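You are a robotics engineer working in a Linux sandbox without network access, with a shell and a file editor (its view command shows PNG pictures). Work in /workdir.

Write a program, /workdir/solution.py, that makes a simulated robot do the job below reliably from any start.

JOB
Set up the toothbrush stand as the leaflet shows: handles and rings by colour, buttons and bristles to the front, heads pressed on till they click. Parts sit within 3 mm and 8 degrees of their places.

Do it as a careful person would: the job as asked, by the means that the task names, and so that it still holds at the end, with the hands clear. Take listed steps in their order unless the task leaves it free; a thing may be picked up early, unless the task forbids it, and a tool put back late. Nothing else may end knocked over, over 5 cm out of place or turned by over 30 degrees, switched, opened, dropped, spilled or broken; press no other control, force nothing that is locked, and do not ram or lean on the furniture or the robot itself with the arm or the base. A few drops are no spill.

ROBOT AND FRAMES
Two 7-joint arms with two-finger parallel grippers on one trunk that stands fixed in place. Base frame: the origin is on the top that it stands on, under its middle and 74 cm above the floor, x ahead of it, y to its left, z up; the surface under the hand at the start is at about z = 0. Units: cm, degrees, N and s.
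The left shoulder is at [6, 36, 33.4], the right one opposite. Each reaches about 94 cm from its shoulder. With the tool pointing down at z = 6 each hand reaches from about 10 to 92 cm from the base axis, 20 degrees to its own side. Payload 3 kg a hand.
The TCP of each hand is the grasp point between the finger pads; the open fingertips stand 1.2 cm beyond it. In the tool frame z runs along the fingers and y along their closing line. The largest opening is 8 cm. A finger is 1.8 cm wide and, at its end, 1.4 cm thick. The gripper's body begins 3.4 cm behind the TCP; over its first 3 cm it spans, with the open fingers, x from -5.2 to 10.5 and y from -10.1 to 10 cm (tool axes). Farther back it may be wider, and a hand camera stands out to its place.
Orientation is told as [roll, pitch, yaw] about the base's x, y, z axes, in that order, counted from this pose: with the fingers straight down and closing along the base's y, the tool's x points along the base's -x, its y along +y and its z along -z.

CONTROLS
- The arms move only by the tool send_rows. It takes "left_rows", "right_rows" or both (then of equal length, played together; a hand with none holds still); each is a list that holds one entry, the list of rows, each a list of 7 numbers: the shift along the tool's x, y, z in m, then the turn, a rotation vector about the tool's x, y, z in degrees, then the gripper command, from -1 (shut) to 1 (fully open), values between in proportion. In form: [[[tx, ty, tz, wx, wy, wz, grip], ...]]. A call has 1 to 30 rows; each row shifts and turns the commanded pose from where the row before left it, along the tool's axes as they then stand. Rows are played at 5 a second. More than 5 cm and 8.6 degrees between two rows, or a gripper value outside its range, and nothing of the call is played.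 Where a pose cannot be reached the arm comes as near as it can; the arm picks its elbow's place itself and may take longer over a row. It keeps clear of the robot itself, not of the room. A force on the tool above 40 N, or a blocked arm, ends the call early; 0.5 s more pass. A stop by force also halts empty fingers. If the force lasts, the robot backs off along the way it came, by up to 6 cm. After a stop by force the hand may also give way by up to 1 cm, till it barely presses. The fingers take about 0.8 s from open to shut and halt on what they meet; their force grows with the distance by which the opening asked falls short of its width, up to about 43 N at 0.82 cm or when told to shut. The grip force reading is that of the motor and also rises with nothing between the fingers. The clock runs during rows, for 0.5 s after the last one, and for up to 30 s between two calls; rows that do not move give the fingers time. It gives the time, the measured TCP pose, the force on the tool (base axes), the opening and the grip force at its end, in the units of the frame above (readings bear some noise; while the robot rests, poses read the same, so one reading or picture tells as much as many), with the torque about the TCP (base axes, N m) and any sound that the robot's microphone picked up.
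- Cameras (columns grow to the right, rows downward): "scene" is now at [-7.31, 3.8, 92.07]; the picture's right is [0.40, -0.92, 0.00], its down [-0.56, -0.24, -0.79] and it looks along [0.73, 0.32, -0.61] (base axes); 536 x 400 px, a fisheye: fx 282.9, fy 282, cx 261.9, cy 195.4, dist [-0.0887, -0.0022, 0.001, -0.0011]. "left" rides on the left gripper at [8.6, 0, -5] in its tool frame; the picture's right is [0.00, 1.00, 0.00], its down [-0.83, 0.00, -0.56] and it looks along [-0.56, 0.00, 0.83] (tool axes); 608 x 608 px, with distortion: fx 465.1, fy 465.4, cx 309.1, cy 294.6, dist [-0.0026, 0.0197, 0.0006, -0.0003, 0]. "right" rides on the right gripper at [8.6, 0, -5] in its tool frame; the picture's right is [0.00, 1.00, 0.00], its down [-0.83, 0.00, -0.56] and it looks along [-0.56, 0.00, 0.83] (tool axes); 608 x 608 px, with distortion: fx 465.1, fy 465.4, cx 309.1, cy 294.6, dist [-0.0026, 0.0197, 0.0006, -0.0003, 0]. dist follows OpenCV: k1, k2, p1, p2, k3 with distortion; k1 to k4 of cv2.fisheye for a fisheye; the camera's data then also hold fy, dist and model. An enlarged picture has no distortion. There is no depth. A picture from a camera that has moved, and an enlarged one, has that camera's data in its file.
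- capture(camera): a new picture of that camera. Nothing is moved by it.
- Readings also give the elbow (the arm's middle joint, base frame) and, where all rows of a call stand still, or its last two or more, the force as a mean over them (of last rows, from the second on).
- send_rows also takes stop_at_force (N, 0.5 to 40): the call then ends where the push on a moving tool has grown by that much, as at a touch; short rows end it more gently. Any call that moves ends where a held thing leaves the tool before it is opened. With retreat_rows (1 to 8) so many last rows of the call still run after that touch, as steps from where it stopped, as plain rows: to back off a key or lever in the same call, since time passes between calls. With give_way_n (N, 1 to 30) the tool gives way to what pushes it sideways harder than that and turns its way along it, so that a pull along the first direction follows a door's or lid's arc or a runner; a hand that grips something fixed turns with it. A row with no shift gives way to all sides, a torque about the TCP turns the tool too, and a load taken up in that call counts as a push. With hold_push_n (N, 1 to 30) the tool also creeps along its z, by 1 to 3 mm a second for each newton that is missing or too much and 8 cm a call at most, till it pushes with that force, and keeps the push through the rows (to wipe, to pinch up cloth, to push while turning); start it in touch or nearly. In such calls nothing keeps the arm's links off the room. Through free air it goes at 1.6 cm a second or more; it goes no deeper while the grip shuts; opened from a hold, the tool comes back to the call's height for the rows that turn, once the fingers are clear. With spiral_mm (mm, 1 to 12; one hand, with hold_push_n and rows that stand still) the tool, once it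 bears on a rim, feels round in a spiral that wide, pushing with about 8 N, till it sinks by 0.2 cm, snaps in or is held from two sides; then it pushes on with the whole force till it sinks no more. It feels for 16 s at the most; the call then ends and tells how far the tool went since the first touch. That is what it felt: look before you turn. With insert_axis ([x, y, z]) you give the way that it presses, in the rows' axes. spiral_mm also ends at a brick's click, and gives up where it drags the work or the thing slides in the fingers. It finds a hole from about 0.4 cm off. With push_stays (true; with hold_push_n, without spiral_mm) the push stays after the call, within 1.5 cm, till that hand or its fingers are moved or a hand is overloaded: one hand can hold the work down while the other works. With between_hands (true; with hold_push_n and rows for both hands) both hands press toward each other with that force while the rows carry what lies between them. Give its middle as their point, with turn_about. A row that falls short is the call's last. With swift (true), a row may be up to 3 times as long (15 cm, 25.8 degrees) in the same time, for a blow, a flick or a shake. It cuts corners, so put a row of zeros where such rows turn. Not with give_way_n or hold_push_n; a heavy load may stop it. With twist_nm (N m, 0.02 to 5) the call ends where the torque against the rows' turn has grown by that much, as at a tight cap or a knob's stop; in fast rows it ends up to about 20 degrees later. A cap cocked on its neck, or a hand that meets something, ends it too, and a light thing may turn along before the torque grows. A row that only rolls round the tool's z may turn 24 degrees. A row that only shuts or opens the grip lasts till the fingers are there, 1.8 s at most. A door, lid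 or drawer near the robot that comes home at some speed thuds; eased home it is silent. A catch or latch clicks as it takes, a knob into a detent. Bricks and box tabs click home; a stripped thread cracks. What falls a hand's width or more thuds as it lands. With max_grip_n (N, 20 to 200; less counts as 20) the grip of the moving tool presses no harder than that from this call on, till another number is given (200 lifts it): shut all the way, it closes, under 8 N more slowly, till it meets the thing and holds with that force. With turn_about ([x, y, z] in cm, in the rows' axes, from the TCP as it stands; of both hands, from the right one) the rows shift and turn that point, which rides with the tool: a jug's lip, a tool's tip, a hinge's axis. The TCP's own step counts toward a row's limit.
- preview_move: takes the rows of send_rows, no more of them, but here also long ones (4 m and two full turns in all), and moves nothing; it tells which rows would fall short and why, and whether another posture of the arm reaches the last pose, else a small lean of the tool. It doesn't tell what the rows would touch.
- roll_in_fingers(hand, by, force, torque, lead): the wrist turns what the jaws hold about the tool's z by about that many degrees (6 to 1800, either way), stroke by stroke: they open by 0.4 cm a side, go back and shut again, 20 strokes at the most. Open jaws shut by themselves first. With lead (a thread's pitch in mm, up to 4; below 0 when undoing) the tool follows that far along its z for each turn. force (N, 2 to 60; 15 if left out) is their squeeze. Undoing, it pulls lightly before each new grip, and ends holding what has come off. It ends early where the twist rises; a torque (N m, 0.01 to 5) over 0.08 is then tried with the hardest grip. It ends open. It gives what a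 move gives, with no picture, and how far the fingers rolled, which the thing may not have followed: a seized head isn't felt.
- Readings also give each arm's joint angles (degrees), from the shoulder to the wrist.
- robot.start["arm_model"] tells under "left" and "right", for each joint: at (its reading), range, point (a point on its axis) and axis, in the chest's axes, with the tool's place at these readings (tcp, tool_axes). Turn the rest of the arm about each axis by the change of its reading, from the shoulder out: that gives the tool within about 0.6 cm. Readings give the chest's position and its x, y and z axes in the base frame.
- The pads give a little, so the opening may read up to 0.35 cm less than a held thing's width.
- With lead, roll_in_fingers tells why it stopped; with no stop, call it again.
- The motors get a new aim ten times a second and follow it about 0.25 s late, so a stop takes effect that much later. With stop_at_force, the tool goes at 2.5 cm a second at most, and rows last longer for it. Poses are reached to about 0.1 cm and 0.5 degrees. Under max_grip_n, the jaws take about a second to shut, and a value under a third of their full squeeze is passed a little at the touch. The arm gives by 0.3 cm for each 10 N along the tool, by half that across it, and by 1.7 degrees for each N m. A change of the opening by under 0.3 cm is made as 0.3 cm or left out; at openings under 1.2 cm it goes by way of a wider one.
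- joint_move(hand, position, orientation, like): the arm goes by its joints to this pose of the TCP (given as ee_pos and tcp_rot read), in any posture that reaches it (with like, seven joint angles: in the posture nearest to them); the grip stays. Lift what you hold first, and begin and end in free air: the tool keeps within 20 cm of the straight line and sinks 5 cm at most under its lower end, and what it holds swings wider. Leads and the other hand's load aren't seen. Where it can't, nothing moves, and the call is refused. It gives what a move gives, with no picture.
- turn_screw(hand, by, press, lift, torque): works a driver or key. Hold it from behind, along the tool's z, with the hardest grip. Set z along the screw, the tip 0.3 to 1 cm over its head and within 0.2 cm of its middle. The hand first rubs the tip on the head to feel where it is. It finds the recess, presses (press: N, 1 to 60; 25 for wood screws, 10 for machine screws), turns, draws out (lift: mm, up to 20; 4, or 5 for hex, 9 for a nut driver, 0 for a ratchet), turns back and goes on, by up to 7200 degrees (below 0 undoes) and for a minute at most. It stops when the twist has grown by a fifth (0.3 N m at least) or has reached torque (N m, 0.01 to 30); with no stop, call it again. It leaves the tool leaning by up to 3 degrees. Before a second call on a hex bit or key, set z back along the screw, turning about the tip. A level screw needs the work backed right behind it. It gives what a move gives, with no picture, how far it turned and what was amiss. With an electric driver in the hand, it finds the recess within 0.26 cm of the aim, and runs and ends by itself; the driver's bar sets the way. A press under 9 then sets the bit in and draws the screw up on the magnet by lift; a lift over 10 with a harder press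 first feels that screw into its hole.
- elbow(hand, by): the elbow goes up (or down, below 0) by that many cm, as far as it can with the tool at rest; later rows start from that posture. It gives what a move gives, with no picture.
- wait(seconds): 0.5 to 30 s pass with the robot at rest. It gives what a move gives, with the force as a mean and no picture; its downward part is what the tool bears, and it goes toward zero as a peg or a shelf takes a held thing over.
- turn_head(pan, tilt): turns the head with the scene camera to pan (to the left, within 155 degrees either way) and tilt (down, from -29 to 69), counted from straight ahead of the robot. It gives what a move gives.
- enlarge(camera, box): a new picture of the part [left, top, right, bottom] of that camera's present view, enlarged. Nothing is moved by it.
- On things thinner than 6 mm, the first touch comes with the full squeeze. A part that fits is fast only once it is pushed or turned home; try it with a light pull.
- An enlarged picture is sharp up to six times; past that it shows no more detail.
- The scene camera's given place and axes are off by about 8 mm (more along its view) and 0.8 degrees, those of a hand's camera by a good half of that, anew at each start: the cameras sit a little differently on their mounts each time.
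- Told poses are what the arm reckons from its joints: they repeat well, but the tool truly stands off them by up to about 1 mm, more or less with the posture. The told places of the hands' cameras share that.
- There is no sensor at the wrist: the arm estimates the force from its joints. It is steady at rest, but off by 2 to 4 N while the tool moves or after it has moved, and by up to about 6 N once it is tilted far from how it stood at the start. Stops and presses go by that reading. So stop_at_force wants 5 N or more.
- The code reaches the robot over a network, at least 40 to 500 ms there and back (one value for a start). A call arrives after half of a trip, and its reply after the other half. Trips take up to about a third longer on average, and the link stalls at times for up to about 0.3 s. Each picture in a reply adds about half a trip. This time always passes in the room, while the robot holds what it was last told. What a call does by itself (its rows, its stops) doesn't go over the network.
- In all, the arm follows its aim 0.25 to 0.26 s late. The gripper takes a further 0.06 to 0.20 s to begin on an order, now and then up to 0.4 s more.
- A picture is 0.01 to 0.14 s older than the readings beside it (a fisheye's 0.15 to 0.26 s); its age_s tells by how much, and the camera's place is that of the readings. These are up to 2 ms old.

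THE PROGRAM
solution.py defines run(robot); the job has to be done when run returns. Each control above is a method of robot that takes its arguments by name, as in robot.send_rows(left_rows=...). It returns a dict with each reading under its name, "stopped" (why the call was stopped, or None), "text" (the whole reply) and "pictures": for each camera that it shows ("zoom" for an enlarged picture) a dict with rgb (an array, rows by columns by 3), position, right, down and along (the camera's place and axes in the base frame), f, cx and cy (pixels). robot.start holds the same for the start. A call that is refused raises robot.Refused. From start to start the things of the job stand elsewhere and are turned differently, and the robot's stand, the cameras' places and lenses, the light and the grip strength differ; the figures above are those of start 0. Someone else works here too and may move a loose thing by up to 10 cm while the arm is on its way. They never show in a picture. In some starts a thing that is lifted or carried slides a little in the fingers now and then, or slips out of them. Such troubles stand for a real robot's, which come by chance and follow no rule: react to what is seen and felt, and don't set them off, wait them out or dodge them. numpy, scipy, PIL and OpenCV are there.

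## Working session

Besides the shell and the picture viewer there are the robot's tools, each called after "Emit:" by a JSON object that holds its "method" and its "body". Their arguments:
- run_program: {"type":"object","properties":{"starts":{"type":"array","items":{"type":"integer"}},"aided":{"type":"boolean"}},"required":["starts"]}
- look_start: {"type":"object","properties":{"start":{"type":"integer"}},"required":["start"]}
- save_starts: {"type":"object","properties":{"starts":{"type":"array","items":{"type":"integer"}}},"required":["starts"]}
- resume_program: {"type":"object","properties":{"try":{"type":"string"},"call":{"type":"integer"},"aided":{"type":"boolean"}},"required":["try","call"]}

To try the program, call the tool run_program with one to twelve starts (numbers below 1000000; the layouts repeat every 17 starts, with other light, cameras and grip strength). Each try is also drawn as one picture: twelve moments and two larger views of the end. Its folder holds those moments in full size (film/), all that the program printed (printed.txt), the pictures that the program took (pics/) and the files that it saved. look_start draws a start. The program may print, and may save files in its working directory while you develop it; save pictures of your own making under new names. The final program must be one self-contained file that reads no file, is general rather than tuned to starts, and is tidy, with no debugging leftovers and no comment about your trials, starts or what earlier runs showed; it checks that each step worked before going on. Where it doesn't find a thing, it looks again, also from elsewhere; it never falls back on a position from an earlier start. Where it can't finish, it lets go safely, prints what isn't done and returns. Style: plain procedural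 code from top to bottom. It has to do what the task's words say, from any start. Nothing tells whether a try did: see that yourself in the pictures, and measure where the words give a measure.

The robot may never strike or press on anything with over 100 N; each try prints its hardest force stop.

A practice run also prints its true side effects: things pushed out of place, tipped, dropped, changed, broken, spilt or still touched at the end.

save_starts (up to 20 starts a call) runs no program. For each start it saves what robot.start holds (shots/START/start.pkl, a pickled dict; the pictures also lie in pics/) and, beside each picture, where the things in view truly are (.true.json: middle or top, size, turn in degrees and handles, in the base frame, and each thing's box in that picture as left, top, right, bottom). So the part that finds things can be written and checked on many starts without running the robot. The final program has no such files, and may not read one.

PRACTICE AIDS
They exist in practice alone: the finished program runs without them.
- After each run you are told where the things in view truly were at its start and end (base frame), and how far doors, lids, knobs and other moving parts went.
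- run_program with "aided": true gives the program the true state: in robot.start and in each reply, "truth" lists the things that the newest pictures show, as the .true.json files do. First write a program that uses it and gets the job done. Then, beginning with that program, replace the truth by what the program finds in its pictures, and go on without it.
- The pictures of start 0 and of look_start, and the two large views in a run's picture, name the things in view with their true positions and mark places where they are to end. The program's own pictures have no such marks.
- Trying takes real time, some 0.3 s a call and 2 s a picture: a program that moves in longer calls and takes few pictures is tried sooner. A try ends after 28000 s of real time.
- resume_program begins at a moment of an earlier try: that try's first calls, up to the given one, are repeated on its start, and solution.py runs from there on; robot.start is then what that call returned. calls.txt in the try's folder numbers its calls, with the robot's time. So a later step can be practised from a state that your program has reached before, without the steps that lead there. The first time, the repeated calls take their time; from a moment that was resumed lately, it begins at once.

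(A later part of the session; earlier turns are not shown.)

Emit:
{"method": "run_program", "body": {"starts": [408,409,410,411,412,413,414,415,418,422,423,424], "aided": false}}

```text
start 408: the program ran to its end; ended at 911 s after 492 calls; force stops 0; side effects: none; picture: runs/026_start408/film.png
truly, at the start (base frame, cm): toothbrush handle middle [41.6, -25.5, 8.4], turned 90.0 degrees; marker ring middle [60.1, -18.0, 1.3], turned 90.0 degrees; travel cover middle [52.6, 23.0, 5.9], turned 90.0 degrees; toothbrush handle middle [41.6, -18.5, 8.4], turned 90.0 degrees; marker ring middle [60.1, -31.0, 1.3], turned 90.0 degrees; travel cover middle [52.6, 29.8, 5.9], turned 90.0 degrees; toothbrush handle middle [41.6, -32.5, 8.4], turned 90.0 degrees; marker ring middle [60.1, -24.5, 1.3], turned 90.0 degrees; travel cover middle [52.6, 36.6, 5.9], turned 90.0 degrees; rinsing cup middle [41.6, 24.0, 5.2], turned 90.0 degrees; rinsing cup middle [41.6, 35.0, 5.2], turned 90.0 degrees; toothpaste pump middle [61.6, 35.0, 7.7], turned 90.0 degrees; sand timer middle [60.6, 17.0, 5.2], turned 90.0 degrees; dental pick pot middle [60.6, 8.0, 4.1], turned 90.0 degrees; floss case middle [60.6, -3.0, 3.2], turned 90.0 degrees; brush head middle [51.7, -31.0, 4.4], turned 90.0 degrees
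truly, at the end (base frame, cm): toothbrush handle middle [48.8, -9.0, 9.8], turned 90.0 degrees; marker ring middle [48.7, -9.0, 15.1], turned 91.0 degrees; travel cover middle [48.7, 3.0, 18.5], turned 105.0 degrees; toothbrush handle middle [48.8, -3.0, 9.8], turned 92.0 degrees; marker ring middle [48.8, -2.9, 15.1], turned 135.0 degrees; travel cover middle [48.8, -3.0, 18.5], turned 105.0 degrees; toothbrush handle middle [48.7, 3.1, 9.8], turned 90.0 degrees; marker ring middle [48.7, 3.1, 15.1], turned 106.0 degrees; travel cover middle [48.8, -9.0, 18.5], turned 45.0 degrees; rinsing cup middle [42.6, -8.5, 6.6], turned 90.0 degrees; rinsing cup middle [42.5, -1.1, 6.6], turned 90.0 degrees; toothpaste pump middle [42.5, 6.1, 9.1], turned 84.0 degrees; sand timer middle [48.6, 8.4, 6.6], turned 120.0 degrees; dental pick pot middle [48.6, 13.6, 5.5], turned 90.0 degrees; floss case middle [42.5, 12.9, 4.6], turned 90.0 degrees; brush head middle [48.9, -3.0, 19.0], turned 89.0 degrees
The stand is set up.

start 409: the program ran to its end; ended at 771 s after 491 calls; force stops 0; side effects: none; picture: runs/026_start409/film.png
truly, at the start (base frame, cm): toothbrush handle middle [41.6, -25.5, 8.4], turned 90.0 degrees; marker ring middle [60.1, -18.0, 1.3], turned 90.0 degrees; travel cover middle [52.6, 23.0, 5.9], turned 90.0 degrees; toothbrush handle middle [41.6, -18.5, 8.4], turned 90.0 degrees; marker ring middle [60.1, -31.0, 1.3], turned 90.0 degrees; travel cover middle [52.6, 29.8, 5.9], turned 90.0 degrees; toothbrush handle middle [41.6, -32.5, 8.4], turned 90.0 degrees; marker ring middle [60.1, -24.5, 1.3], turned 90.0 degrees; travel cover middle [52.6, 36.6, 5.9], turned 90.0 degrees; rinsing cup middle [41.6, 24.0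, 5.2], turned 90.0 degrees; rinsing cup middle [41.6, 35.0, 5.2], turned 90.0 degrees; toothpaste pump middle [61.6, 35.0, 7.7], turned 90.0 degrees; sand timer middle [60.6, 17.0, 5.2], turned 90.0 degrees; dental pick pot middle [60.6, 8.0, 4.1], turned 90.0 degrees; floss case middle [60.6, -3.0, 3.2], turned 90.0 degrees; brush head middle [51.7, -31.0, 4.4], turned 90.0 degrees
truly, at the end (base frame, cm): toothbrush handle middle [48.8, -9.0, 9.8], turned 91.0 degrees; marker ring middle [48.7, -9.0, 15.1], turned 98.0 degrees; travel cover middle [48.7, 3.1, 18.5], turned 105.0 degrees; toothbrush handle middle [48.7, -2.9, 9.8], turned 91.0 degrees; marker ring middle [48.7, -2.9, 15.1], turned 135.0 degrees; travel cover middle [48.7, -2.9, 18.5], turned 105.0 degrees; toothbrush handle middle [48.7, 3.0, 9.8], turned 91.0 degrees; marker ring middle [48.7, 3.1, 15.1], turned 107.0 degrees; travel cover middle [48.8, -8.9, 18.5], turned 45.0 degrees; rinsing cup middle [42.6, -8.4, 6.6], turned 90.0 degrees; rinsing cup middle [42.5, -0.9, 6.6], turned 90.0 degrees; toothpaste pump middle [42.5, 6.3, 9.1], turned 90.0 degrees; sand timer middle [48.7, 8.4, 6.6], turned 119.0 degrees; dental pick pot middle [48.7, 13.4, 5.5], turned 90.0 degrees; floss case middle [42.4, 12.8, 4.6], turned 90.0 degrees; brush head middle [48.9, -9.0, 19.0], turned 90.0 degrees
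The stand is set up.

start 410: the program ran to its end; ended at 835 s after 495 calls; force stops 0; side effects: none; picture: runs/026_start410/film.png
truly, at the start (base frame, cm): toothbrush handle middle [41.6, -25.5, 8.4], turned 90.0 degrees; marker ring middle [60.1, -18.0, 1.3], turned 90.0 degrees; travel cover middle [52.6, 23.0, 5.9], turned 90.0 degrees; toothbrush handle middle [41.6, -18.5, 8.4], turned 90.0 degrees; marker ring middle [60.1, -31.0, 1.3], turned 90.0 degrees; travel cover middle [52.6, 29.8, 5.9], turned 90.0 degrees; toothbrush handle middle [41.6, -32.5, 8.4], turned 90.0 degrees; marker ring middle [60.1, -24.5, 1.3], turned 90.0 degrees; travel cover middle [52.6, 36.6, 5.9], turned 90.0 degrees; rinsing cup middle [41.6, 24.0, 5.2], turned 90.0 degrees; rinsing cup middle [41.6, 35.0, 5.2], turned 90.0 degrees; toothpaste pump middle [61.6, 35.0, 7.7], turned 90.0 degrees; sand timer middle [60.6, 17.0, 5.2], turned 90.0 degrees; dental pick pot middle [60.6, 8.0, 4.1], turned 90.0 degrees; floss case middle [60.6, -3.0, 3.2], turned 90.0 degrees; brush head middle [51.7, -31.0, 4.4], turned 90.0 degrees
truly, at the end (base frame, cm): toothbrush handle middle [48.8, -9.0, 9.8], turned 90.0 degrees; marker ring middle [48.7, -9.0, 15.1], turned 91.0 degrees; travel cover middle [48.7, 2.9, 18.5], turned 105.0 degrees; toothbrush handle middle [48.8, -3.0, 9.8], turned 91.0 degrees; marker ring middle [48.7, -3.0, 15.1], turned 135.0 degrees; travel cover middle [48.7, -2.9, 18.5], turned 105.0 degrees; toothbrush handle middle [48.8, 3.0, 9.8], turned 91.0 degrees; marker ring middle [48.7, 3.0, 15.1], turned 106.0 degrees; travel cover middle [48.7, -9.0, 18.5], turned 45.0 degrees; rinsing cup middle [42.6, -8.5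, 6.6], turned 90.0 degrees; rinsing cup middle [42.5, -1.0, 6.6], turned 90.0 degrees; toothpaste pump middle [42.5, 6.1, 9.1], turned 90.0 degrees; sand timer middle [48.7, 8.3, 6.6], turned 119.0 degrees; dental pick pot middle [48.8, 13.5, 5.5], turned 90.0 degrees; floss case middle [42.6, 12.8, 4.6], turned 90.0 degrees; brush head middle [48.8, -3.0, 19.0], turned 90.0 degrees
The stand is set up.

start 411: the program ran to its end; ended at 767 s after 491 calls; force stops 0; side effects: none; picture: runs/026_start411/film.png
truly, at the start (base frame, cm): toothbrush handle middle [41.6, -25.5, 8.4], turned 90.0 degrees; marker ring middle [60.1, -18.0, 1.3], turned 90.0 degrees; travel cover middle [52.6, 23.0, 5.9], turned 90.0 degrees; toothbrush handle middle [41.6, -18.5, 8.4], turned 90.0 degrees; marker ring middle [60.1, -31.0, 1.3], turned 90.0 degrees; travel cover middle [52.6, 29.8, 5.9], turned 90.0 degrees; toothbrush handle middle [41.6, -32.5, 8.4], turned 90.0 degrees; marker ring middle [60.1, -24.5, 1.3], turned 90.0 degrees; travel cover middle [52.6, 36.6, 5.9], turned 90.0 degrees; rinsing cup middle [41.6, 24.0, 5.2], turned 90.0 degrees; rinsing cup middle [41.6, 35.0, 5.2], turned 90.0 degrees; toothpaste pump middle [61.6, 35.0, 7.7], turned 90.0 degrees; sand timer middle [60.6, 17.0, 5.2], turned 90.0 degrees; dental pick pot middle [60.6, 8.0, 4.1], turned 90.0 degrees; floss case middle [60.6, -3.0, 3.2], turned 90.0 degrees; brush head middle [51.7, -31.0, 4.4], turned 90.0 degrees
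truly, at the end (base frame, cm): toothbrush handle middle [48.7, -9.0, 9.8], turned 91.0 degrees; marker ring middle [48.7, -9.0, 15.1], turned 91.0 degrees; travel cover middle [48.6, 3.1, 18.5], turned 105.0 degrees; toothbrush handle middle [48.7, -3.0, 9.8], turned 91.0 degrees; marker ring middle [48.7, -3.0, 15.1], turned 135.0 degrees; travel cover middle [48.6, -2.9, 18.5], turned 105.0 degrees; toothbrush handle middle [48.7, 3.1, 9.8], turned 91.0 degrees; marker ring middle [48.6, 3.1, 15.1], turned 106.0 degrees; travel cover middle [48.7, -8.9, 18.5], turned 45.0 degrees; rinsing cup middle [42.5, -8.5, 6.6], turned 90.0 degrees; rinsing cup middle [42.6, -1.0, 6.6], turned 90.0 degrees; toothpaste pump middle [42.5, 6.1, 9.1], turned 90.0 degrees; sand timer middle [48.7, 8.4, 6.6], turned 119.0 degrees; dental pick pot middle [48.7, 13.5, 5.5], turned 90.0 degrees; floss case middle [42.5, 12.8, 4.6], turned 90.0 degrees; brush head middle [48.8, 3.1, 19.0], turned 89.0 degrees
The stand is set up.

start 412: the program ran to its end; ended at 791 s after 482 calls; force stops 0; side effects: none; picture: runs/026_start412/film.png
truly, at the start (base frame, cm): toothbrush handle middle [41.6, -25.5, 8.4], turned 90.0 degrees; marker ring middle [60.1, -18.0, 1.3], turned 90.0 degrees; travel cover middle [52.6, 23.0, 5.9], turned 90.0 degrees; toothbrush handle middle [41.6, -18.5, 8.4], turned 90.0 degrees; marker ring middle [60.1, -31.0, 1.3], turned 90.0 degrees; travel cover middle [52.6, 29.8, 5.9], turned 90.0 degrees; toothbrush handle middle [41.6, -32.5, 8.4], turned 90.0 degrees; marker ring middle [60.1, -24.5, 1.3], turned 90.0 degrees; travel cover middle [52.6, 36.6, 5.9], turned 90.0 degrees; rinsing cup middle [41.6, 24.0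, 5.2], turned 90.0 degrees; rinsing cup middle [41.6, 35.0, 5.2], turned 90.0 degrees; toothpaste pump middle [61.6, 35.0, 7.7], turned 90.0 degrees; sand timer middle [60.6, 17.0, 5.2], turned 90.0 degrees; dental pick pot middle [60.6, 8.0, 4.1], turned 90.0 degrees; floss case middle [60.6, -3.0, 3.2], turned 90.0 degrees; brush head middle [51.7, -31.0, 4.4], turned 90.0 degrees
truly, at the end (base frame, cm): toothbrush handle middle [48.8, -9.0, 9.8], turned 91.0 degrees; marker ring middle [48.7, -9.0, 15.1], turned 91.0 degrees; travel cover middle [48.8, 3.0, 18.5], turned 105.0 degrees; toothbrush handle middle [48.7, -3.0, 9.8], turned 91.0 degrees; marker ring middle [48.7, -2.9, 15.1], turned 134.0 degrees; travel cover middle [48.7, -3.0, 18.5], turned 105.0 degrees; toothbrush handle middle [48.7, 3.1, 9.8], turned 91.0 degrees; marker ring middle [48.6, 3.0, 15.1], turned 106.0 degrees; travel cover middle [48.8, -8.9, 18.5], turned 45.0 degrees; rinsing cup middle [42.5, -8.5, 6.6], turned 90.0 degrees; rinsing cup middle [42.6, -1.0, 6.6], turned 90.0 degrees; toothpaste pump middle [42.5, 6.1, 9.1], turned 90.0 degrees; sand timer middle [48.7, 8.4, 6.6], turned 119.0 degrees; dental pick pot middle [48.7, 13.5, 5.5], turned 90.0 degrees; floss case middle [42.6, 12.7, 4.6], turned 90.0 degrees; brush head middle [48.8, -9.0, 19.0], turned 89.0 degrees
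The stand is set up.

start 413: the program ran to its end; ended at 731 s after 488 calls; force stops 0; side effects: none; picture: runs/026_start413/film.png
truly, at the start (base frame, cm): toothbrush handle middle [41.6, -25.5, 8.4], turned 90.0 degrees; marker ring middle [60.1, -18.0, 1.3], turned 90.0 degrees; travel cover middle [52.6, 23.0, 5.9], turned 90.0 degrees; toothbrush handle middle [41.6, -18.5, 8.4], turned 90.0 degrees; marker ring middle [60.1, -31.0, 1.3], turned 90.0 degrees; travel cover middle [52.6, 29.8, 5.9], turned 90.0 degrees; toothbrush handle middle [41.6, -32.5, 8.4], turned 90.0 degrees; marker ring middle [60.1, -24.5, 1.3], turned 90.0 degrees; travel cover middle [52.6, 36.6, 5.9], turned 90.0 degrees; rinsing cup middle [41.6, 24.0, 5.2], turned 90.0 degrees; rinsing cup middle [41.6, 35.0, 5.2], turned 90.0 degrees; toothpaste pump middle [61.6, 35.0, 7.7], turned 90.0 degrees; sand timer middle [60.6, 17.0, 5.2], turned 90.0 degrees; dental pick pot middle [60.6, 8.0, 4.1], turned 90.0 degrees; floss case middle [60.6, -3.0, 3.2], turned 90.0 degrees; brush head middle [51.7, -31.0, 4.4], turned 90.0 degrees
truly, at the end (base frame, cm): toothbrush handle middle [48.8, -9.0, 9.8], turned 91.0 degrees; marker ring middle [48.7, -9.0, 15.1], turned 91.0 degrees; travel cover middle [48.7, 3.0, 18.5], turned 105.0 degrees; toothbrush handle middle [48.7, -3.0, 9.8], turned 90.0 degrees; marker ring middle [48.8, -3.0, 15.1], turned 135.0 degrees; travel cover middle [48.7, -3.0, 18.5], turned 105.0 degrees; toothbrush handle middle [48.7, 3.0, 9.8], turned 91.0 degrees; marker ring middle [48.7, 3.1, 15.1], turned 106.0 degrees; travel cover middle [48.8, -9.0, 18.5], turned 45.0 degrees; rinsing cup middle [42.6, -8.5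, 6.6], turned 90.0 degrees; rinsing cup middle [42.5, -1.0, 6.6], turned 90.0 degrees; toothpaste pump middle [42.4, 6.2, 9.1], turned 90.0 degrees; sand timer middle [48.7, 8.4, 6.6], turned 120.0 degrees; dental pick pot middle [48.7, 13.5, 5.5], turned 90.0 degrees; floss case middle [42.5, 12.8, 4.6], turned 90.0 degrees; brush head middle [48.8, 3.0, 19.0], turned 89.0 degrees
The stand is set up.

start 414: the program ran to its end; ended at 936 s after 512 calls; force stops 0; side effects: none; picture: runs/026_start414/film.png
truly, at the start (base frame, cm): toothbrush handle middle [41.6, -25.5, 8.4], turned 90.0 degrees; marker ring middle [60.1, -18.0, 1.3], turned 90.0 degrees; travel cover middle [52.6, 23.0, 5.9], turned 90.0 degrees; toothbrush handle middle [41.6, -18.5, 8.4], turned 90.0 degrees; marker ring middle [60.1, -31.0, 1.3], turned 90.0 degrees; travel cover middle [52.6, 29.8, 5.9], turned 90.0 degrees; toothbrush handle middle [41.6, -32.5, 8.4], turned 90.0 degrees; marker ring middle [60.1, -24.5, 1.3], turned 90.0 degrees; travel cover middle [52.6, 36.6, 5.9], turned 90.0 degrees; rinsing cup middle [41.6, 24.0, 5.2], turned 90.0 degrees; rinsing cup middle [41.6, 35.0, 5.2], turned 90.0 degrees; toothpaste pump middle [61.6, 35.0, 7.7], turned 90.0 degrees; sand timer middle [60.6, 17.0, 5.2], turned 90.0 degrees; dental pick pot middle [60.6, 8.0, 4.1], turned 90.0 degrees; floss case middle [60.6, -3.0, 3.2], turned 90.0 degrees; brush head middle [51.7, -31.0, 4.4], turned 90.0 degrees
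truly, at the end (base frame, cm): toothbrush handle middle [48.8, -9.0, 9.8], turned 90.0 degrees; marker ring middle [48.8, -9.0, 15.1], turned 90.0 degrees; travel cover middle [48.7, 2.9, 18.5], turned 104.0 degrees; toothbrush handle middle [48.8, -3.0, 9.8], turned 90.0 degrees; marker ring middle [48.8, -3.0, 15.1], turned 118.0 degrees; travel cover middle [48.7, -3.0, 18.5], turned 106.0 degrees; toothbrush handle middle [48.8, 3.0, 9.8], turned 90.0 degrees; marker ring middle [48.8, 3.0, 15.1], turned 105.0 degrees; travel cover middle [48.7, -9.0, 18.5], turned 45.0 degrees; rinsing cup middle [42.5, -8.4, 6.6], turned 90.0 degrees; rinsing cup middle [42.5, -1.0, 6.6], turned 90.0 degrees; toothpaste pump middle [42.4, 6.2, 9.1], turned 90.0 degrees; sand timer middle [48.7, 8.5, 6.6], turned 78.0 degrees; dental pick pot middle [48.6, 13.5, 5.5], turned 90.0 degrees; floss case middle [42.5, 12.8, 4.6], turned 90.0 degrees; brush head middle [48.8, -9.0, 19.0], turned 89.0 degrees
The stand is set up.

start 415: the program ran to its end; ended at 944 s after 496 calls; force stops 0; side effects: none; picture: runs/026_start415/film.png
truly, at the start (base frame, cm): toothbrush handle middle [41.6, -35.5, 8.4], turned 90.0 degrees; marker ring middle [60.1, -28.0, 1.3], turned 90.0 degrees; travel cover middle [52.6, 13.0, 5.9], turned 90.0 degrees; toothbrush handle middle [41.6, -28.5, 8.4], turned 90.0 degrees; marker ring middle [60.1, -41.0, 1.3], turned 90.0 degrees; travel cover middle [52.6, 19.8, 5.9], turned 90.0 degrees; toothbrush handle middle [41.6, -42.5, 8.4], turned 90.0 degrees; marker ring middle [60.1, -34.5, 1.3], turned 90.0 degrees; travel cover middle [52.6, 26.6, 5.9], turned 90.0 degrees; rinsing cup middle [41.6, 14.0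, 5.2], turned 90.0 degrees; rinsing cup middle [41.6, 25.0, 5.2], turned 90.0 degrees; toothpaste pump middle [61.6, 25.0, 7.7], turned 90.0 degrees; sand timer middle [60.6, 7.0, 5.2], turned 90.0 degrees; dental pick pot middle [60.6, -2.0, 4.1], turned 90.0 degrees; floss case middle [60.6, -13.0, 3.2], turned 90.0 degrees; brush head middle [51.7, -41.0, 4.4], turned 90.0 degrees
truly, at the end (base frame, cm): toothbrush handle middle [48.8, -19.0, 9.8], turned 91.0 degrees; marker ring middle [48.7, -19.0, 15.1], turned 81.0 degrees; travel cover middle [48.8, -7.0, 18.5], turned 121.0 degrees; toothbrush handle middle [48.8, -13.0, 9.8], turned 91.0 degrees; marker ring middle [48.7, -13.0, 15.1], turned 120.0 degrees; travel cover middle [48.8, -13.0, 18.5], turned 105.0 degrees; toothbrush handle middle [48.7, -7.0, 9.8], turned 91.0 degrees; marker ring middle [48.7, -7.0, 15.1], turned 99.0 degrees; travel cover middle [48.8, -19.0, 18.5], turned 60.0 degrees; rinsing cup middle [42.6, -18.5, 6.6], turned 106.0 degrees; rinsing cup middle [42.6, -11.0, 6.6], turned 105.0 degrees; toothpaste pump middle [42.5, -3.9, 9.1], turned 90.0 degrees; sand timer middle [48.7, -1.5, 6.6], turned 136.0 degrees; dental pick pot middle [48.7, 3.6, 5.5], turned 90.0 degrees; floss case middle [42.6, 2.8, 4.6], turned 90.0 degrees; brush head middle [48.9, -13.0, 19.0], turned 90.0 degrees
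The stand is set up.

start 418: the program ran to its end; ended at 829 s after 515 calls; force stops 0; side effects: none; picture: runs/026_start418/film.png
truly, at the start (base frame, cm): toothbrush handle middle [41.6, -15.5, 8.4], turned 90.0 degrees; marker ring middle [60.1, -8.0, 1.3], turned 90.0 degrees; travel cover middle [52.6, 33.0, 5.9], turned 90.0 degrees; toothbrush handle middle [41.6, -8.5, 8.4], turned 90.0 degrees; marker ring middle [60.1, -21.0, 1.3], turned 90.0 degrees; travel cover middle [52.6, 39.8, 5.9], turned 90.0 degrees; toothbrush handle middle [41.6, -22.5, 8.4], turned 90.0 degrees; marker ring middle [60.1, -14.5, 1.3], turned 90.0 degrees; travel cover middle [52.6, 46.6, 5.9], turned 90.0 degrees; rinsing cup middle [41.6, 34.0, 5.2], turned 90.0 degrees; rinsing cup middle [41.6, 45.0, 5.2], turned 90.0 degrees; toothpaste pump middle [61.6, 45.0, 7.7], turned 90.0 degrees; sand timer middle [60.6, 27.0, 5.2], turned 90.0 degrees; dental pick pot middle [60.6, 18.0, 4.1], turned 90.0 degrees; floss case middle [60.6, 7.0, 3.2], turned 90.0 degrees; toothbrush board middle [51.6, 12.0, 1.3], turned 90.0 degrees
truly, at the end (base frame, cm): toothbrush handle middle [48.7, 1.0, 9.8], turned 90.0 degrees; marker ring middle [48.7, 1.0, 15.1], turned 106.0 degrees; travel cover middle [48.7, 13.1, 18.5], turned 90.0 degrees; toothbrush handle middle [48.6, 7.0, 9.8], turned 95.0 degrees; marker ring middle [48.6, 7.1, 15.1], turned 123.0 degrees; travel cover middle [48.7, 7.1, 18.5], turned 90.0 degrees; toothbrush handle middle [48.7, 13.0, 9.8], turned 91.0 degrees; marker ring middle [48.7, 13.0, 15.1], turned 105.0 degrees; travel cover middle [48.7, 1.1, 18.5], turned 23.0 degrees; rinsing cup middle [42.5, 1.5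, 6.6], turned 75.0 degrees; rinsing cup middle [42.5, 9.0, 6.6], turned 90.0 degrees; toothpaste pump middle [42.5, 16.2, 9.1], turned 90.0 degrees; sand timer middle [48.7, 18.4, 6.6], turned 119.0 degrees; dental pick pot middle [48.8, 23.5, 5.5], turned 90.0 degrees; floss case middle [42.5, 22.8, 4.6], turned 90.0 degrees; brush head middle [48.8, 1.0, 19.0], turned 89.0 degrees
The stand is set up.

start 422: the program ran to its end; ended at 844 s after 518 calls; force stops 0; side effects: none; picture: runs/026_start422/film.png
truly, at the start (base frame, cm): toothbrush handle middle [18.5, -12.1, 8.4], turned 45.0 degrees; travel cover middle [60.5, 14.4, 5.9], turned 45.0 degrees; toothbrush handle middle [23.4, -7.1, 8.4], turned 45.0 degrees; travel cover middle [65.3, 19.2, 5.9], turned 45.0 degrees; toothbrush handle middle [13.5, -17.0, 8.4], turned 45.0 degrees; travel cover middle [70.1, 24.0, 5.9], turned 45.0 degrees; rinsing cup middle [53.5, 22.9, 5.2], turned 45.0 degrees; rinsing cup middle [61.2, 30.7, 5.2], turned 45.0 degrees; toothpaste pump middle [75.4, 16.5, 7.7], turned 45.0 degrees; sand timer middle [61.9, 4.5, 5.2], turned 45.0 degrees; dental pick pot middle [55.6, -1.8, 4.1], turned 45.0 degrees; floss case middle [47.8, -9.6, 3.2], turned 45.0 degrees; brush head middle [21.7, -23.1, 4.4], turned 45.0 degrees; brush head middle [26.3, -18.5, 4.4], turned 45.0 degrees; brush head middle [30.9, -13.9, 4.4], turned 45.0 degrees; toothbrush board middle [45.0, 0.3, 1.3], turned 45.0 degrees
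truly, at the end (base frame, cm): toothbrush handle middle [35.2, -5.5, 9.8], turned 44.0 degrees; marker ring middle [35.2, -5.4, 15.1], turned 45.0 degrees; travel cover middle [43.6, 3.0, 18.5], turned 15.0 degrees; toothbrush handle middle [39.4, -1.2, 9.8], turned 45.0 degrees; marker ring middle [39.5, -1.2, 15.1], turned 75.0 degrees; travel cover middle [39.4, -1.2, 18.5], turned 15.0 degrees; toothbrush handle middle [43.6, 3.1, 9.8], turned 44.0 degrees; marker ring middle [43.6, 3.2, 15.1], turned 73.0 degrees; travel cover middle [35.2, -5.5, 18.5], turned 0.0 degrees; rinsing cup middle [31.1, -0.7, 6.6], turned 15.0 degrees; rinsing cup middle [36.4, 4.6, 6.6], turned 45.0 degrees; toothpaste pump middle [41.5, 9.7, 9.1], turned 45.0 degrees; sand timer middle [47.5, 6.9, 6.6], turned 105.0 degrees; dental pick pot middle [51.1, 10.5, 5.5], turned 45.0 degrees; floss case middle [46.2, 14.3, 4.6], turned 45.0 degrees; brush head middle [35.2, -5.5, 19.0], turned 45.0 degrees
The stand is set up.

start 423: the program ran to its end; ended at 790 s after 504 calls; force stops 0; side effects: none; picture: runs/026_start423/film.png
truly, at the start (base frame, cm): toothbrush handle middle [18.5, -12.1, 8.4], turned 45.0 degrees; travel cover middle [60.5, 14.4, 5.9], turned 45.0 degrees; toothbrush handle middle [23.4, -7.1, 8.4], turned 45.0 degrees; travel cover middle [65.3, 19.2, 5.9], turned 45.0 degrees; toothbrush handle middle [13.5, -17.0, 8.4], turned 45.0 degrees; travel cover middle [70.1, 24.0, 5.9], turned 45.0 degrees; rinsing cup middle [53.5, 22.9, 5.2], turned 45.0 degrees; rinsing cup middle [61.2, 30.7, 5.2], turned 45.0 degrees; toothpaste pump middle [75.4, 16.5, 7.7], turned 45.0 degrees; sand timer middle [61.9, 4.5, 5.2],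 turned 45.0 degrees; dental pick pot middle [55.6, -1.8, 4.1], turned 45.0 degrees; floss case middle [47.8, -9.6, 3.2], turned 45.0 degrees; teal t-shirt middle [77.2, 41.1, 3.2], its own corners (two of the hem, then the upper outer ends) [[82.5, 47.0, 0.1], [78.0, 41.3, 0.1], [66.8, 44.6, 0.1], [86.5, 39.6, 0.1]], the middle of its top edge [69.7, 36.8, 0.5], 21% lying open; toothbrush stand middle [41.1, 4.2, 2.8], turned 45.0 degrees; toothbrush board middle [45.0, 0.3, 1.3], turned 45.0 degrees; toothbrush leaflet middle [29.5, 30.5, 13.3], turned 48.0 degrees
truly, at the end (base frame, cm): toothbrush handle middle [35.2, -5.5, 9.8], turned 45.0 degrees; marker ring middle [35.2, -5.4, 15.1], turned 45.0 degrees; travel cover middle [39.4, -1.3, 18.5], turned 14.0 degrees; toothbrush handle middle [39.4, -1.2, 9.8], turned 45.0 degrees; marker ring middle [39.4, -1.2, 15.1], turned 74.0 degrees; travel cover middle [43.6, 3.1, 18.5], turned 15.0 degrees; toothbrush handle middle [43.7, 3.1, 9.8], turned 45.0 degrees; marker ring middle [43.6, 3.1, 15.1], turned 73.0 degrees; travel cover middle [35.2, -5.5, 18.5], turned 0.0 degrees; rinsing cup middle [31.2, -0.7, 6.6], turned 15.0 degrees; rinsing cup middle [36.4, 4.7, 6.6], turned 45.0 degrees; toothpaste pump middle [41.5, 9.6, 9.1], turned 45.0 degrees; sand timer middle [47.5, 6.8, 6.6], turned -75.0 degrees; dental pick pot middle [51.0, 10.5, 5.5], turned 45.0 degrees; floss case middle [46.2, 14.3, 4.6], turned 45.0 degrees; brush head middle [35.2, -5.5, 19.0], turned 46.0 degrees
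The stand is set up.

start 424: the program ran to its end; ended at 902 s after 511 calls; force stops 0; side effects: none; picture: runs/026_start424/film.png
truly, at the start (base frame, cm): toothbrush handle middle [18.5, -12.1, 8.4], turned 45.0 degrees; travel cover middle [60.5, 14.4, 5.9], turned 45.0 degrees; toothbrush handle middle [23.4, -7.1, 8.4], turned 45.0 degrees; travel cover middle [65.3, 19.2, 5.9], turned 45.0 degrees; toothbrush handle middle [13.5, -17.0, 8.4], turned 45.0 degrees; travel cover middle [70.2, 24.0, 5.9], turned 45.0 degrees; rinsing cup middle [53.5, 22.9, 5.2], turned 45.0 degrees; rinsing cup middle [61.2, 30.7, 5.2], turned 45.0 degrees; toothpaste pump middle [75.4, 16.5, 7.7], turned 45.0 degrees; sand timer middle [61.9, 4.5, 5.2], turned 45.0 degrees; dental pick pot middle [55.6, -1.9, 4.1], turned 45.0 degrees; floss case middle [47.8, -9.6, 3.2], turned 45.0 degrees; teal t-shirt middle [77.2, 41.1, 3.2], its own corners (two of the hem, then the upper outer ends) [[82.5, 47.0, 0.1], [78.0, 41.3, 0.1], [66.8, 44.6, 0.1], [86.6, 39.5, 0.1]], the middle of its top edge [69.7, 36.8, 0.5], 21% lying open; toothbrush leaflet middle [28.9, 32.7, 13.3], turned 51.0 degrees; toothbrush stand middle [41.1, 4.2, 2.8], turned 45.0 degrees; toothbrush board middle [45.0, 0.3, 1.3], turned 45.0 degrees
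truly, at the end (base frame, cm): toothbrush handle middle [35.2, -5.5, 9.8], turned 44.0 degrees; marker ring middle [35.1, -5.5, 15.1], turned 44.0 degrees; travel cover middle [39.5, -1.2, 18.5], turned 30.0 degrees; toothbrush handle middle [39.4, -1.2, 9.8], turned 45.0 degrees; marker ring middle [39.4, -1.3, 15.1], turned 75.0 degrees; travel cover middle [43.6, 3.0, 18.5], turned 15.0 degrees; toothbrush handle middle [43.7, 3.0, 9.8], turned 43.0 degrees; marker ring middle [43.6, 3.0, 15.1], turned 74.0 degrees; travel cover middle [35.2, -5.4, 18.5], turned 0.0 degrees; rinsing cup middle [31.2, -0.8, 6.6], turned 15.0 degrees; rinsing cup middle [36.5, 4.6, 6.6], turned 45.0 degrees; toothpaste pump middle [41.5, 9.6, 9.1], turned 45.0 degrees; sand timer middle [47.4, 6.9, 6.6], turned -76.0 degrees; dental pick pot middle [51.0, 10.5, 5.5], turned 44.0 degrees; floss case middle [46.2, 14.3, 4.6], turned 45.0 degrees; brush head middle [35.2, -5.5, 19.0], turned 45.0 degrees
The stand is set up.
```

```bash
cd /workdir && for d in runs/026_*; do echo "== $d: $(ls $d | tr '\n' ' ') | pics $(ls $d/pics | wc -l)"; cat $d/printed.txt | head -20; done; ls runs/026_start408/film; cat dev/heads.py | head -60
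```

```text
== runs/026_start408: calls.txt film film.png pics printed.txt solution.py  | pics 192
The stand is set up.
== runs/026_start409: calls.txt film film.png pics printed.txt solution.py  | pics 190
The stand is set up.
== runs/026_start410: calls.txt film film.png pics printed.txt solution.py  | pics 192
The stand is set up.
== runs/026_start411: calls.txt film film.png pics printed.txt solution.py  | pics 192
The stand is set up.
== runs/026_start412: calls.txt film film.png pics printed.txt solution.py  | pics 190
The stand is set up.
== runs/026_start413: calls.txt film film.png pics printed.txt solution.py  | pics 190
The stand is set up.
== runs/026_start414: calls.txt film film.png pics printed.txt solution.py  | pics 200
The stand is set up.
== runs/026_start415: calls.txt film film.png pics printed.txt solution.py  | pics 190
The stand is set up.
== runs/026_start418: calls.txt film film.png pics printed.txt solution.py  | pics 198
The stand is set up.
== runs/026_start422: calls.txt film film.png pics printed.txt solution.py  | pics 192
The stand is set up.
== runs/026_start423: calls.txt film film.png pics printed.txt solution.py  | pics 192
The stand is set up.
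== runs/026_start424: calls.txt film film.png pics printed.txt solution.py  | pics 196
The stand is set up.
00_0s.png
01_39s.png
02_64s.png
03_102s.png
04_161s.png
05_228s.png
06_284s.png
07_393s.png
08_490s.png
09_674s.png
10_793s.png
11_911s.png
import pickle,numpy as np,sys,glob,re
for d in sorted(glob.glob('/workdir/runs/%s_*'%sys.argv[1])):
    L=pickle.load(open(d+'/looks.pkl','rb'));cur='';o=[]
    st=L[-1]['stand'];f=np.degrees(np.arctan2(st[1,0],st[0,0]))
    for l in open(d+'/log.txt'):
        m=re.search(r' == (.*?) ?(AGAIN)?$',l)
        if m:
            cur=m.group(1)
            if 'head' in cur: o.append('\n  '+cur+':')
        if 'head' not in cur: continue
        m=re.search(r'FAKE slide (\S+) turn (\S+)',l)
        if m: o.append('FAKE %s/%s'%m.groups())
        m=re.search(r"tilt', (\d+)",l)
        if m and m.group(1)!='0': o.append('tilt'+m.group(1))
        m=re.search(r'mv . \[.*?, .*?, (\S+)\] err \[.*?, .*?, (\S+)\] F \[(.*?)\].*(stop_at|hold_push)(.*)',l)
        if m and float(m.group(1))>15: o.append('{%s%s F%s%s}'%('P' if 'hold' in m.group(4) else '',m.group(2),m.group(3).split(', ')[2],' STOP' if 'stopped' in m.group(5) else ' snap' if 'snap' in m.group(5) else ''))
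        m=re.search(r'(look|pre|held|check)#(\d+)',l)
        if m and int(m.group(2))<=len(L):
            r=L[int(m.group(2))-1];y=dict(red=-11,green=-5,blue=1)[cur.split()[0]];q=st@np.array([2.6,y,7.5,1])
            if np.linalg.norm(r['tool'][:2,3]-q[:2])>6: continue
            s=[t for t in r['truth'] if 'handle' in t['name'] and np.linalg.norm(np.array(t['centre'])[:2]-q[:2])<1.5]
            h=[t for t in r['truth'] if 'head' in t['name'] and 'centre' in t and np.linalg.norm(np.array(t['centre'])[:2]-q[:2])<1.5]
            o.append('%s[H%s%s]'%(m.group(1),s and '%d%s'%(round(s[0]['yaw']-90-f),'' if abs(s[0]['centre'][2]-9.8)<.15 else ' z%.1f'%s[0]['centre'][2]),' b%d z%.1f'%(round(h[0]['yaw']-90-f),h[0]['centre'][2]) if h else ''))
        m=re.search(r'front .* y(\S+) l',l)
        if m and float(re.search(r'\[.*, (\S+)\]',l).group(1))>10: o.append('m%.0f'%(float(m.group(1))-f))
    print(d[-12:],' '.join(o)[:1500])
```

View /workdir/runs/026_start414/film.png

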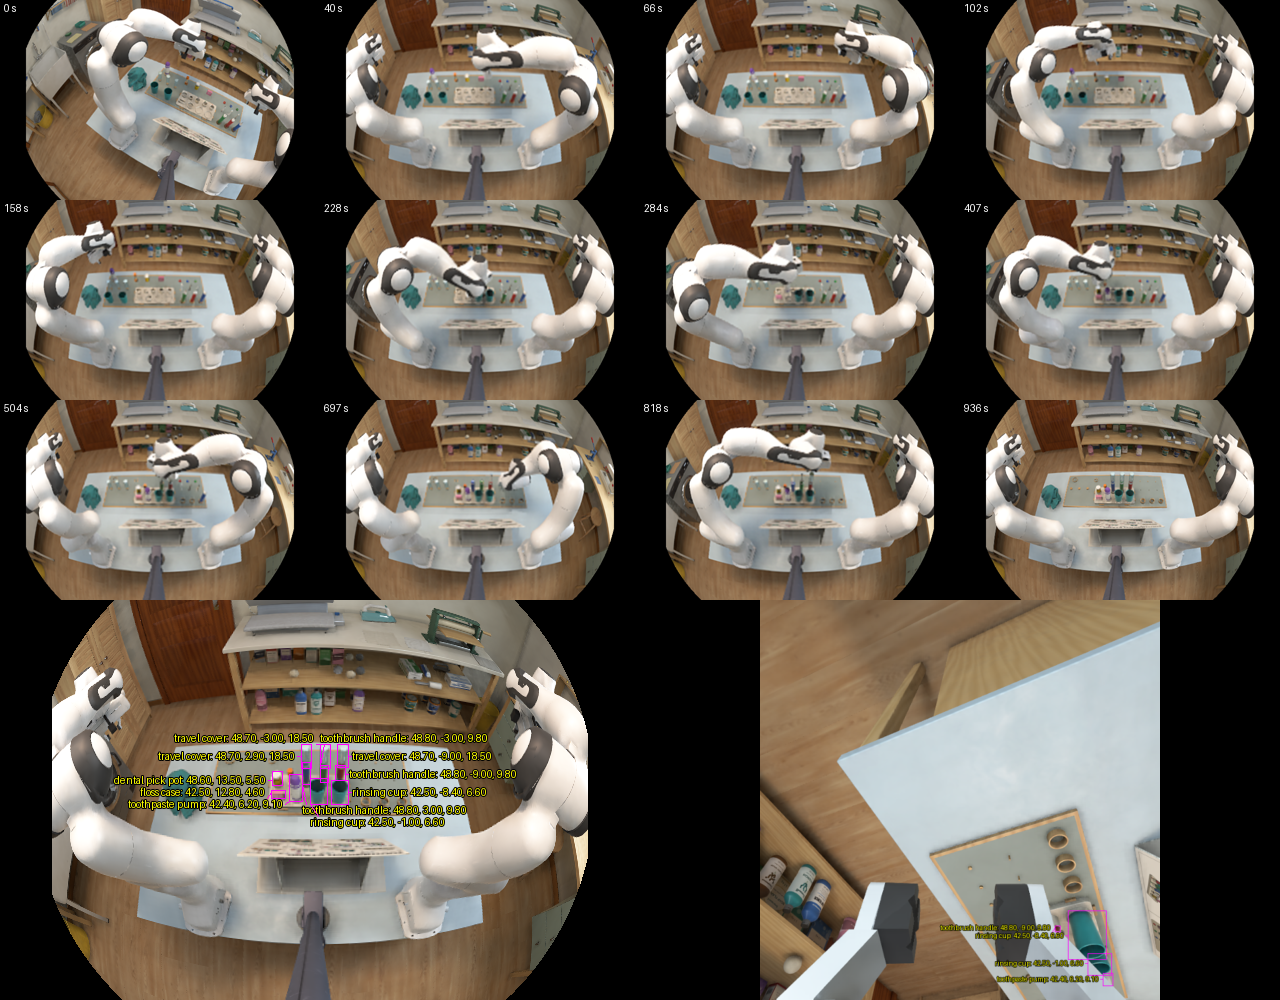

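```bash
cd /workdir && head -5 runs/026_start414/calls.txt | cut -c1-300; echo; grep -n "hold_push" runs/026_start414/calls.txt | cut -c1-260 | head -20; echo; tail -8 runs/026_start414/calls.txt | cut -c1-200; ls runs/026_start414/pics | tail -30; for d in runs/026_*; do cmp -s $d/solution.py solution.py && echo same || echo differs; done | sort | uniq -c
```

```text
1 1.5 s send_rows
2 5.6 s send_rows
3 7.4 s send_rows
4 10.4 s send_rows
5 12.1 s turn_head


505 917.0 s send_rows
506 917.3 s capture
507 917.8 s preview_move
508 922.8 s send_rows
509 924.0 s send_rows
510 924.4 s capture
511 930.8 s send_rows
512 935.8 s send_rows
485_left.json
485_left.png
488_left.json
488_left.png
494_left.json
494_left.png
499_left.json
499_left.png
508_left.json
508_left.png
511_left.json
511_left.png
518_left.json
518_left.png
523_left.json
523_left.png
531_left.json
531_left.png
534_left.json
534_left.png
540_left.json
540_left.png
545_left.json
545_left.png
553_left.json
553_left.png
557_left.json
557_left.png
561_left.json
561_left.png
     12 same
```

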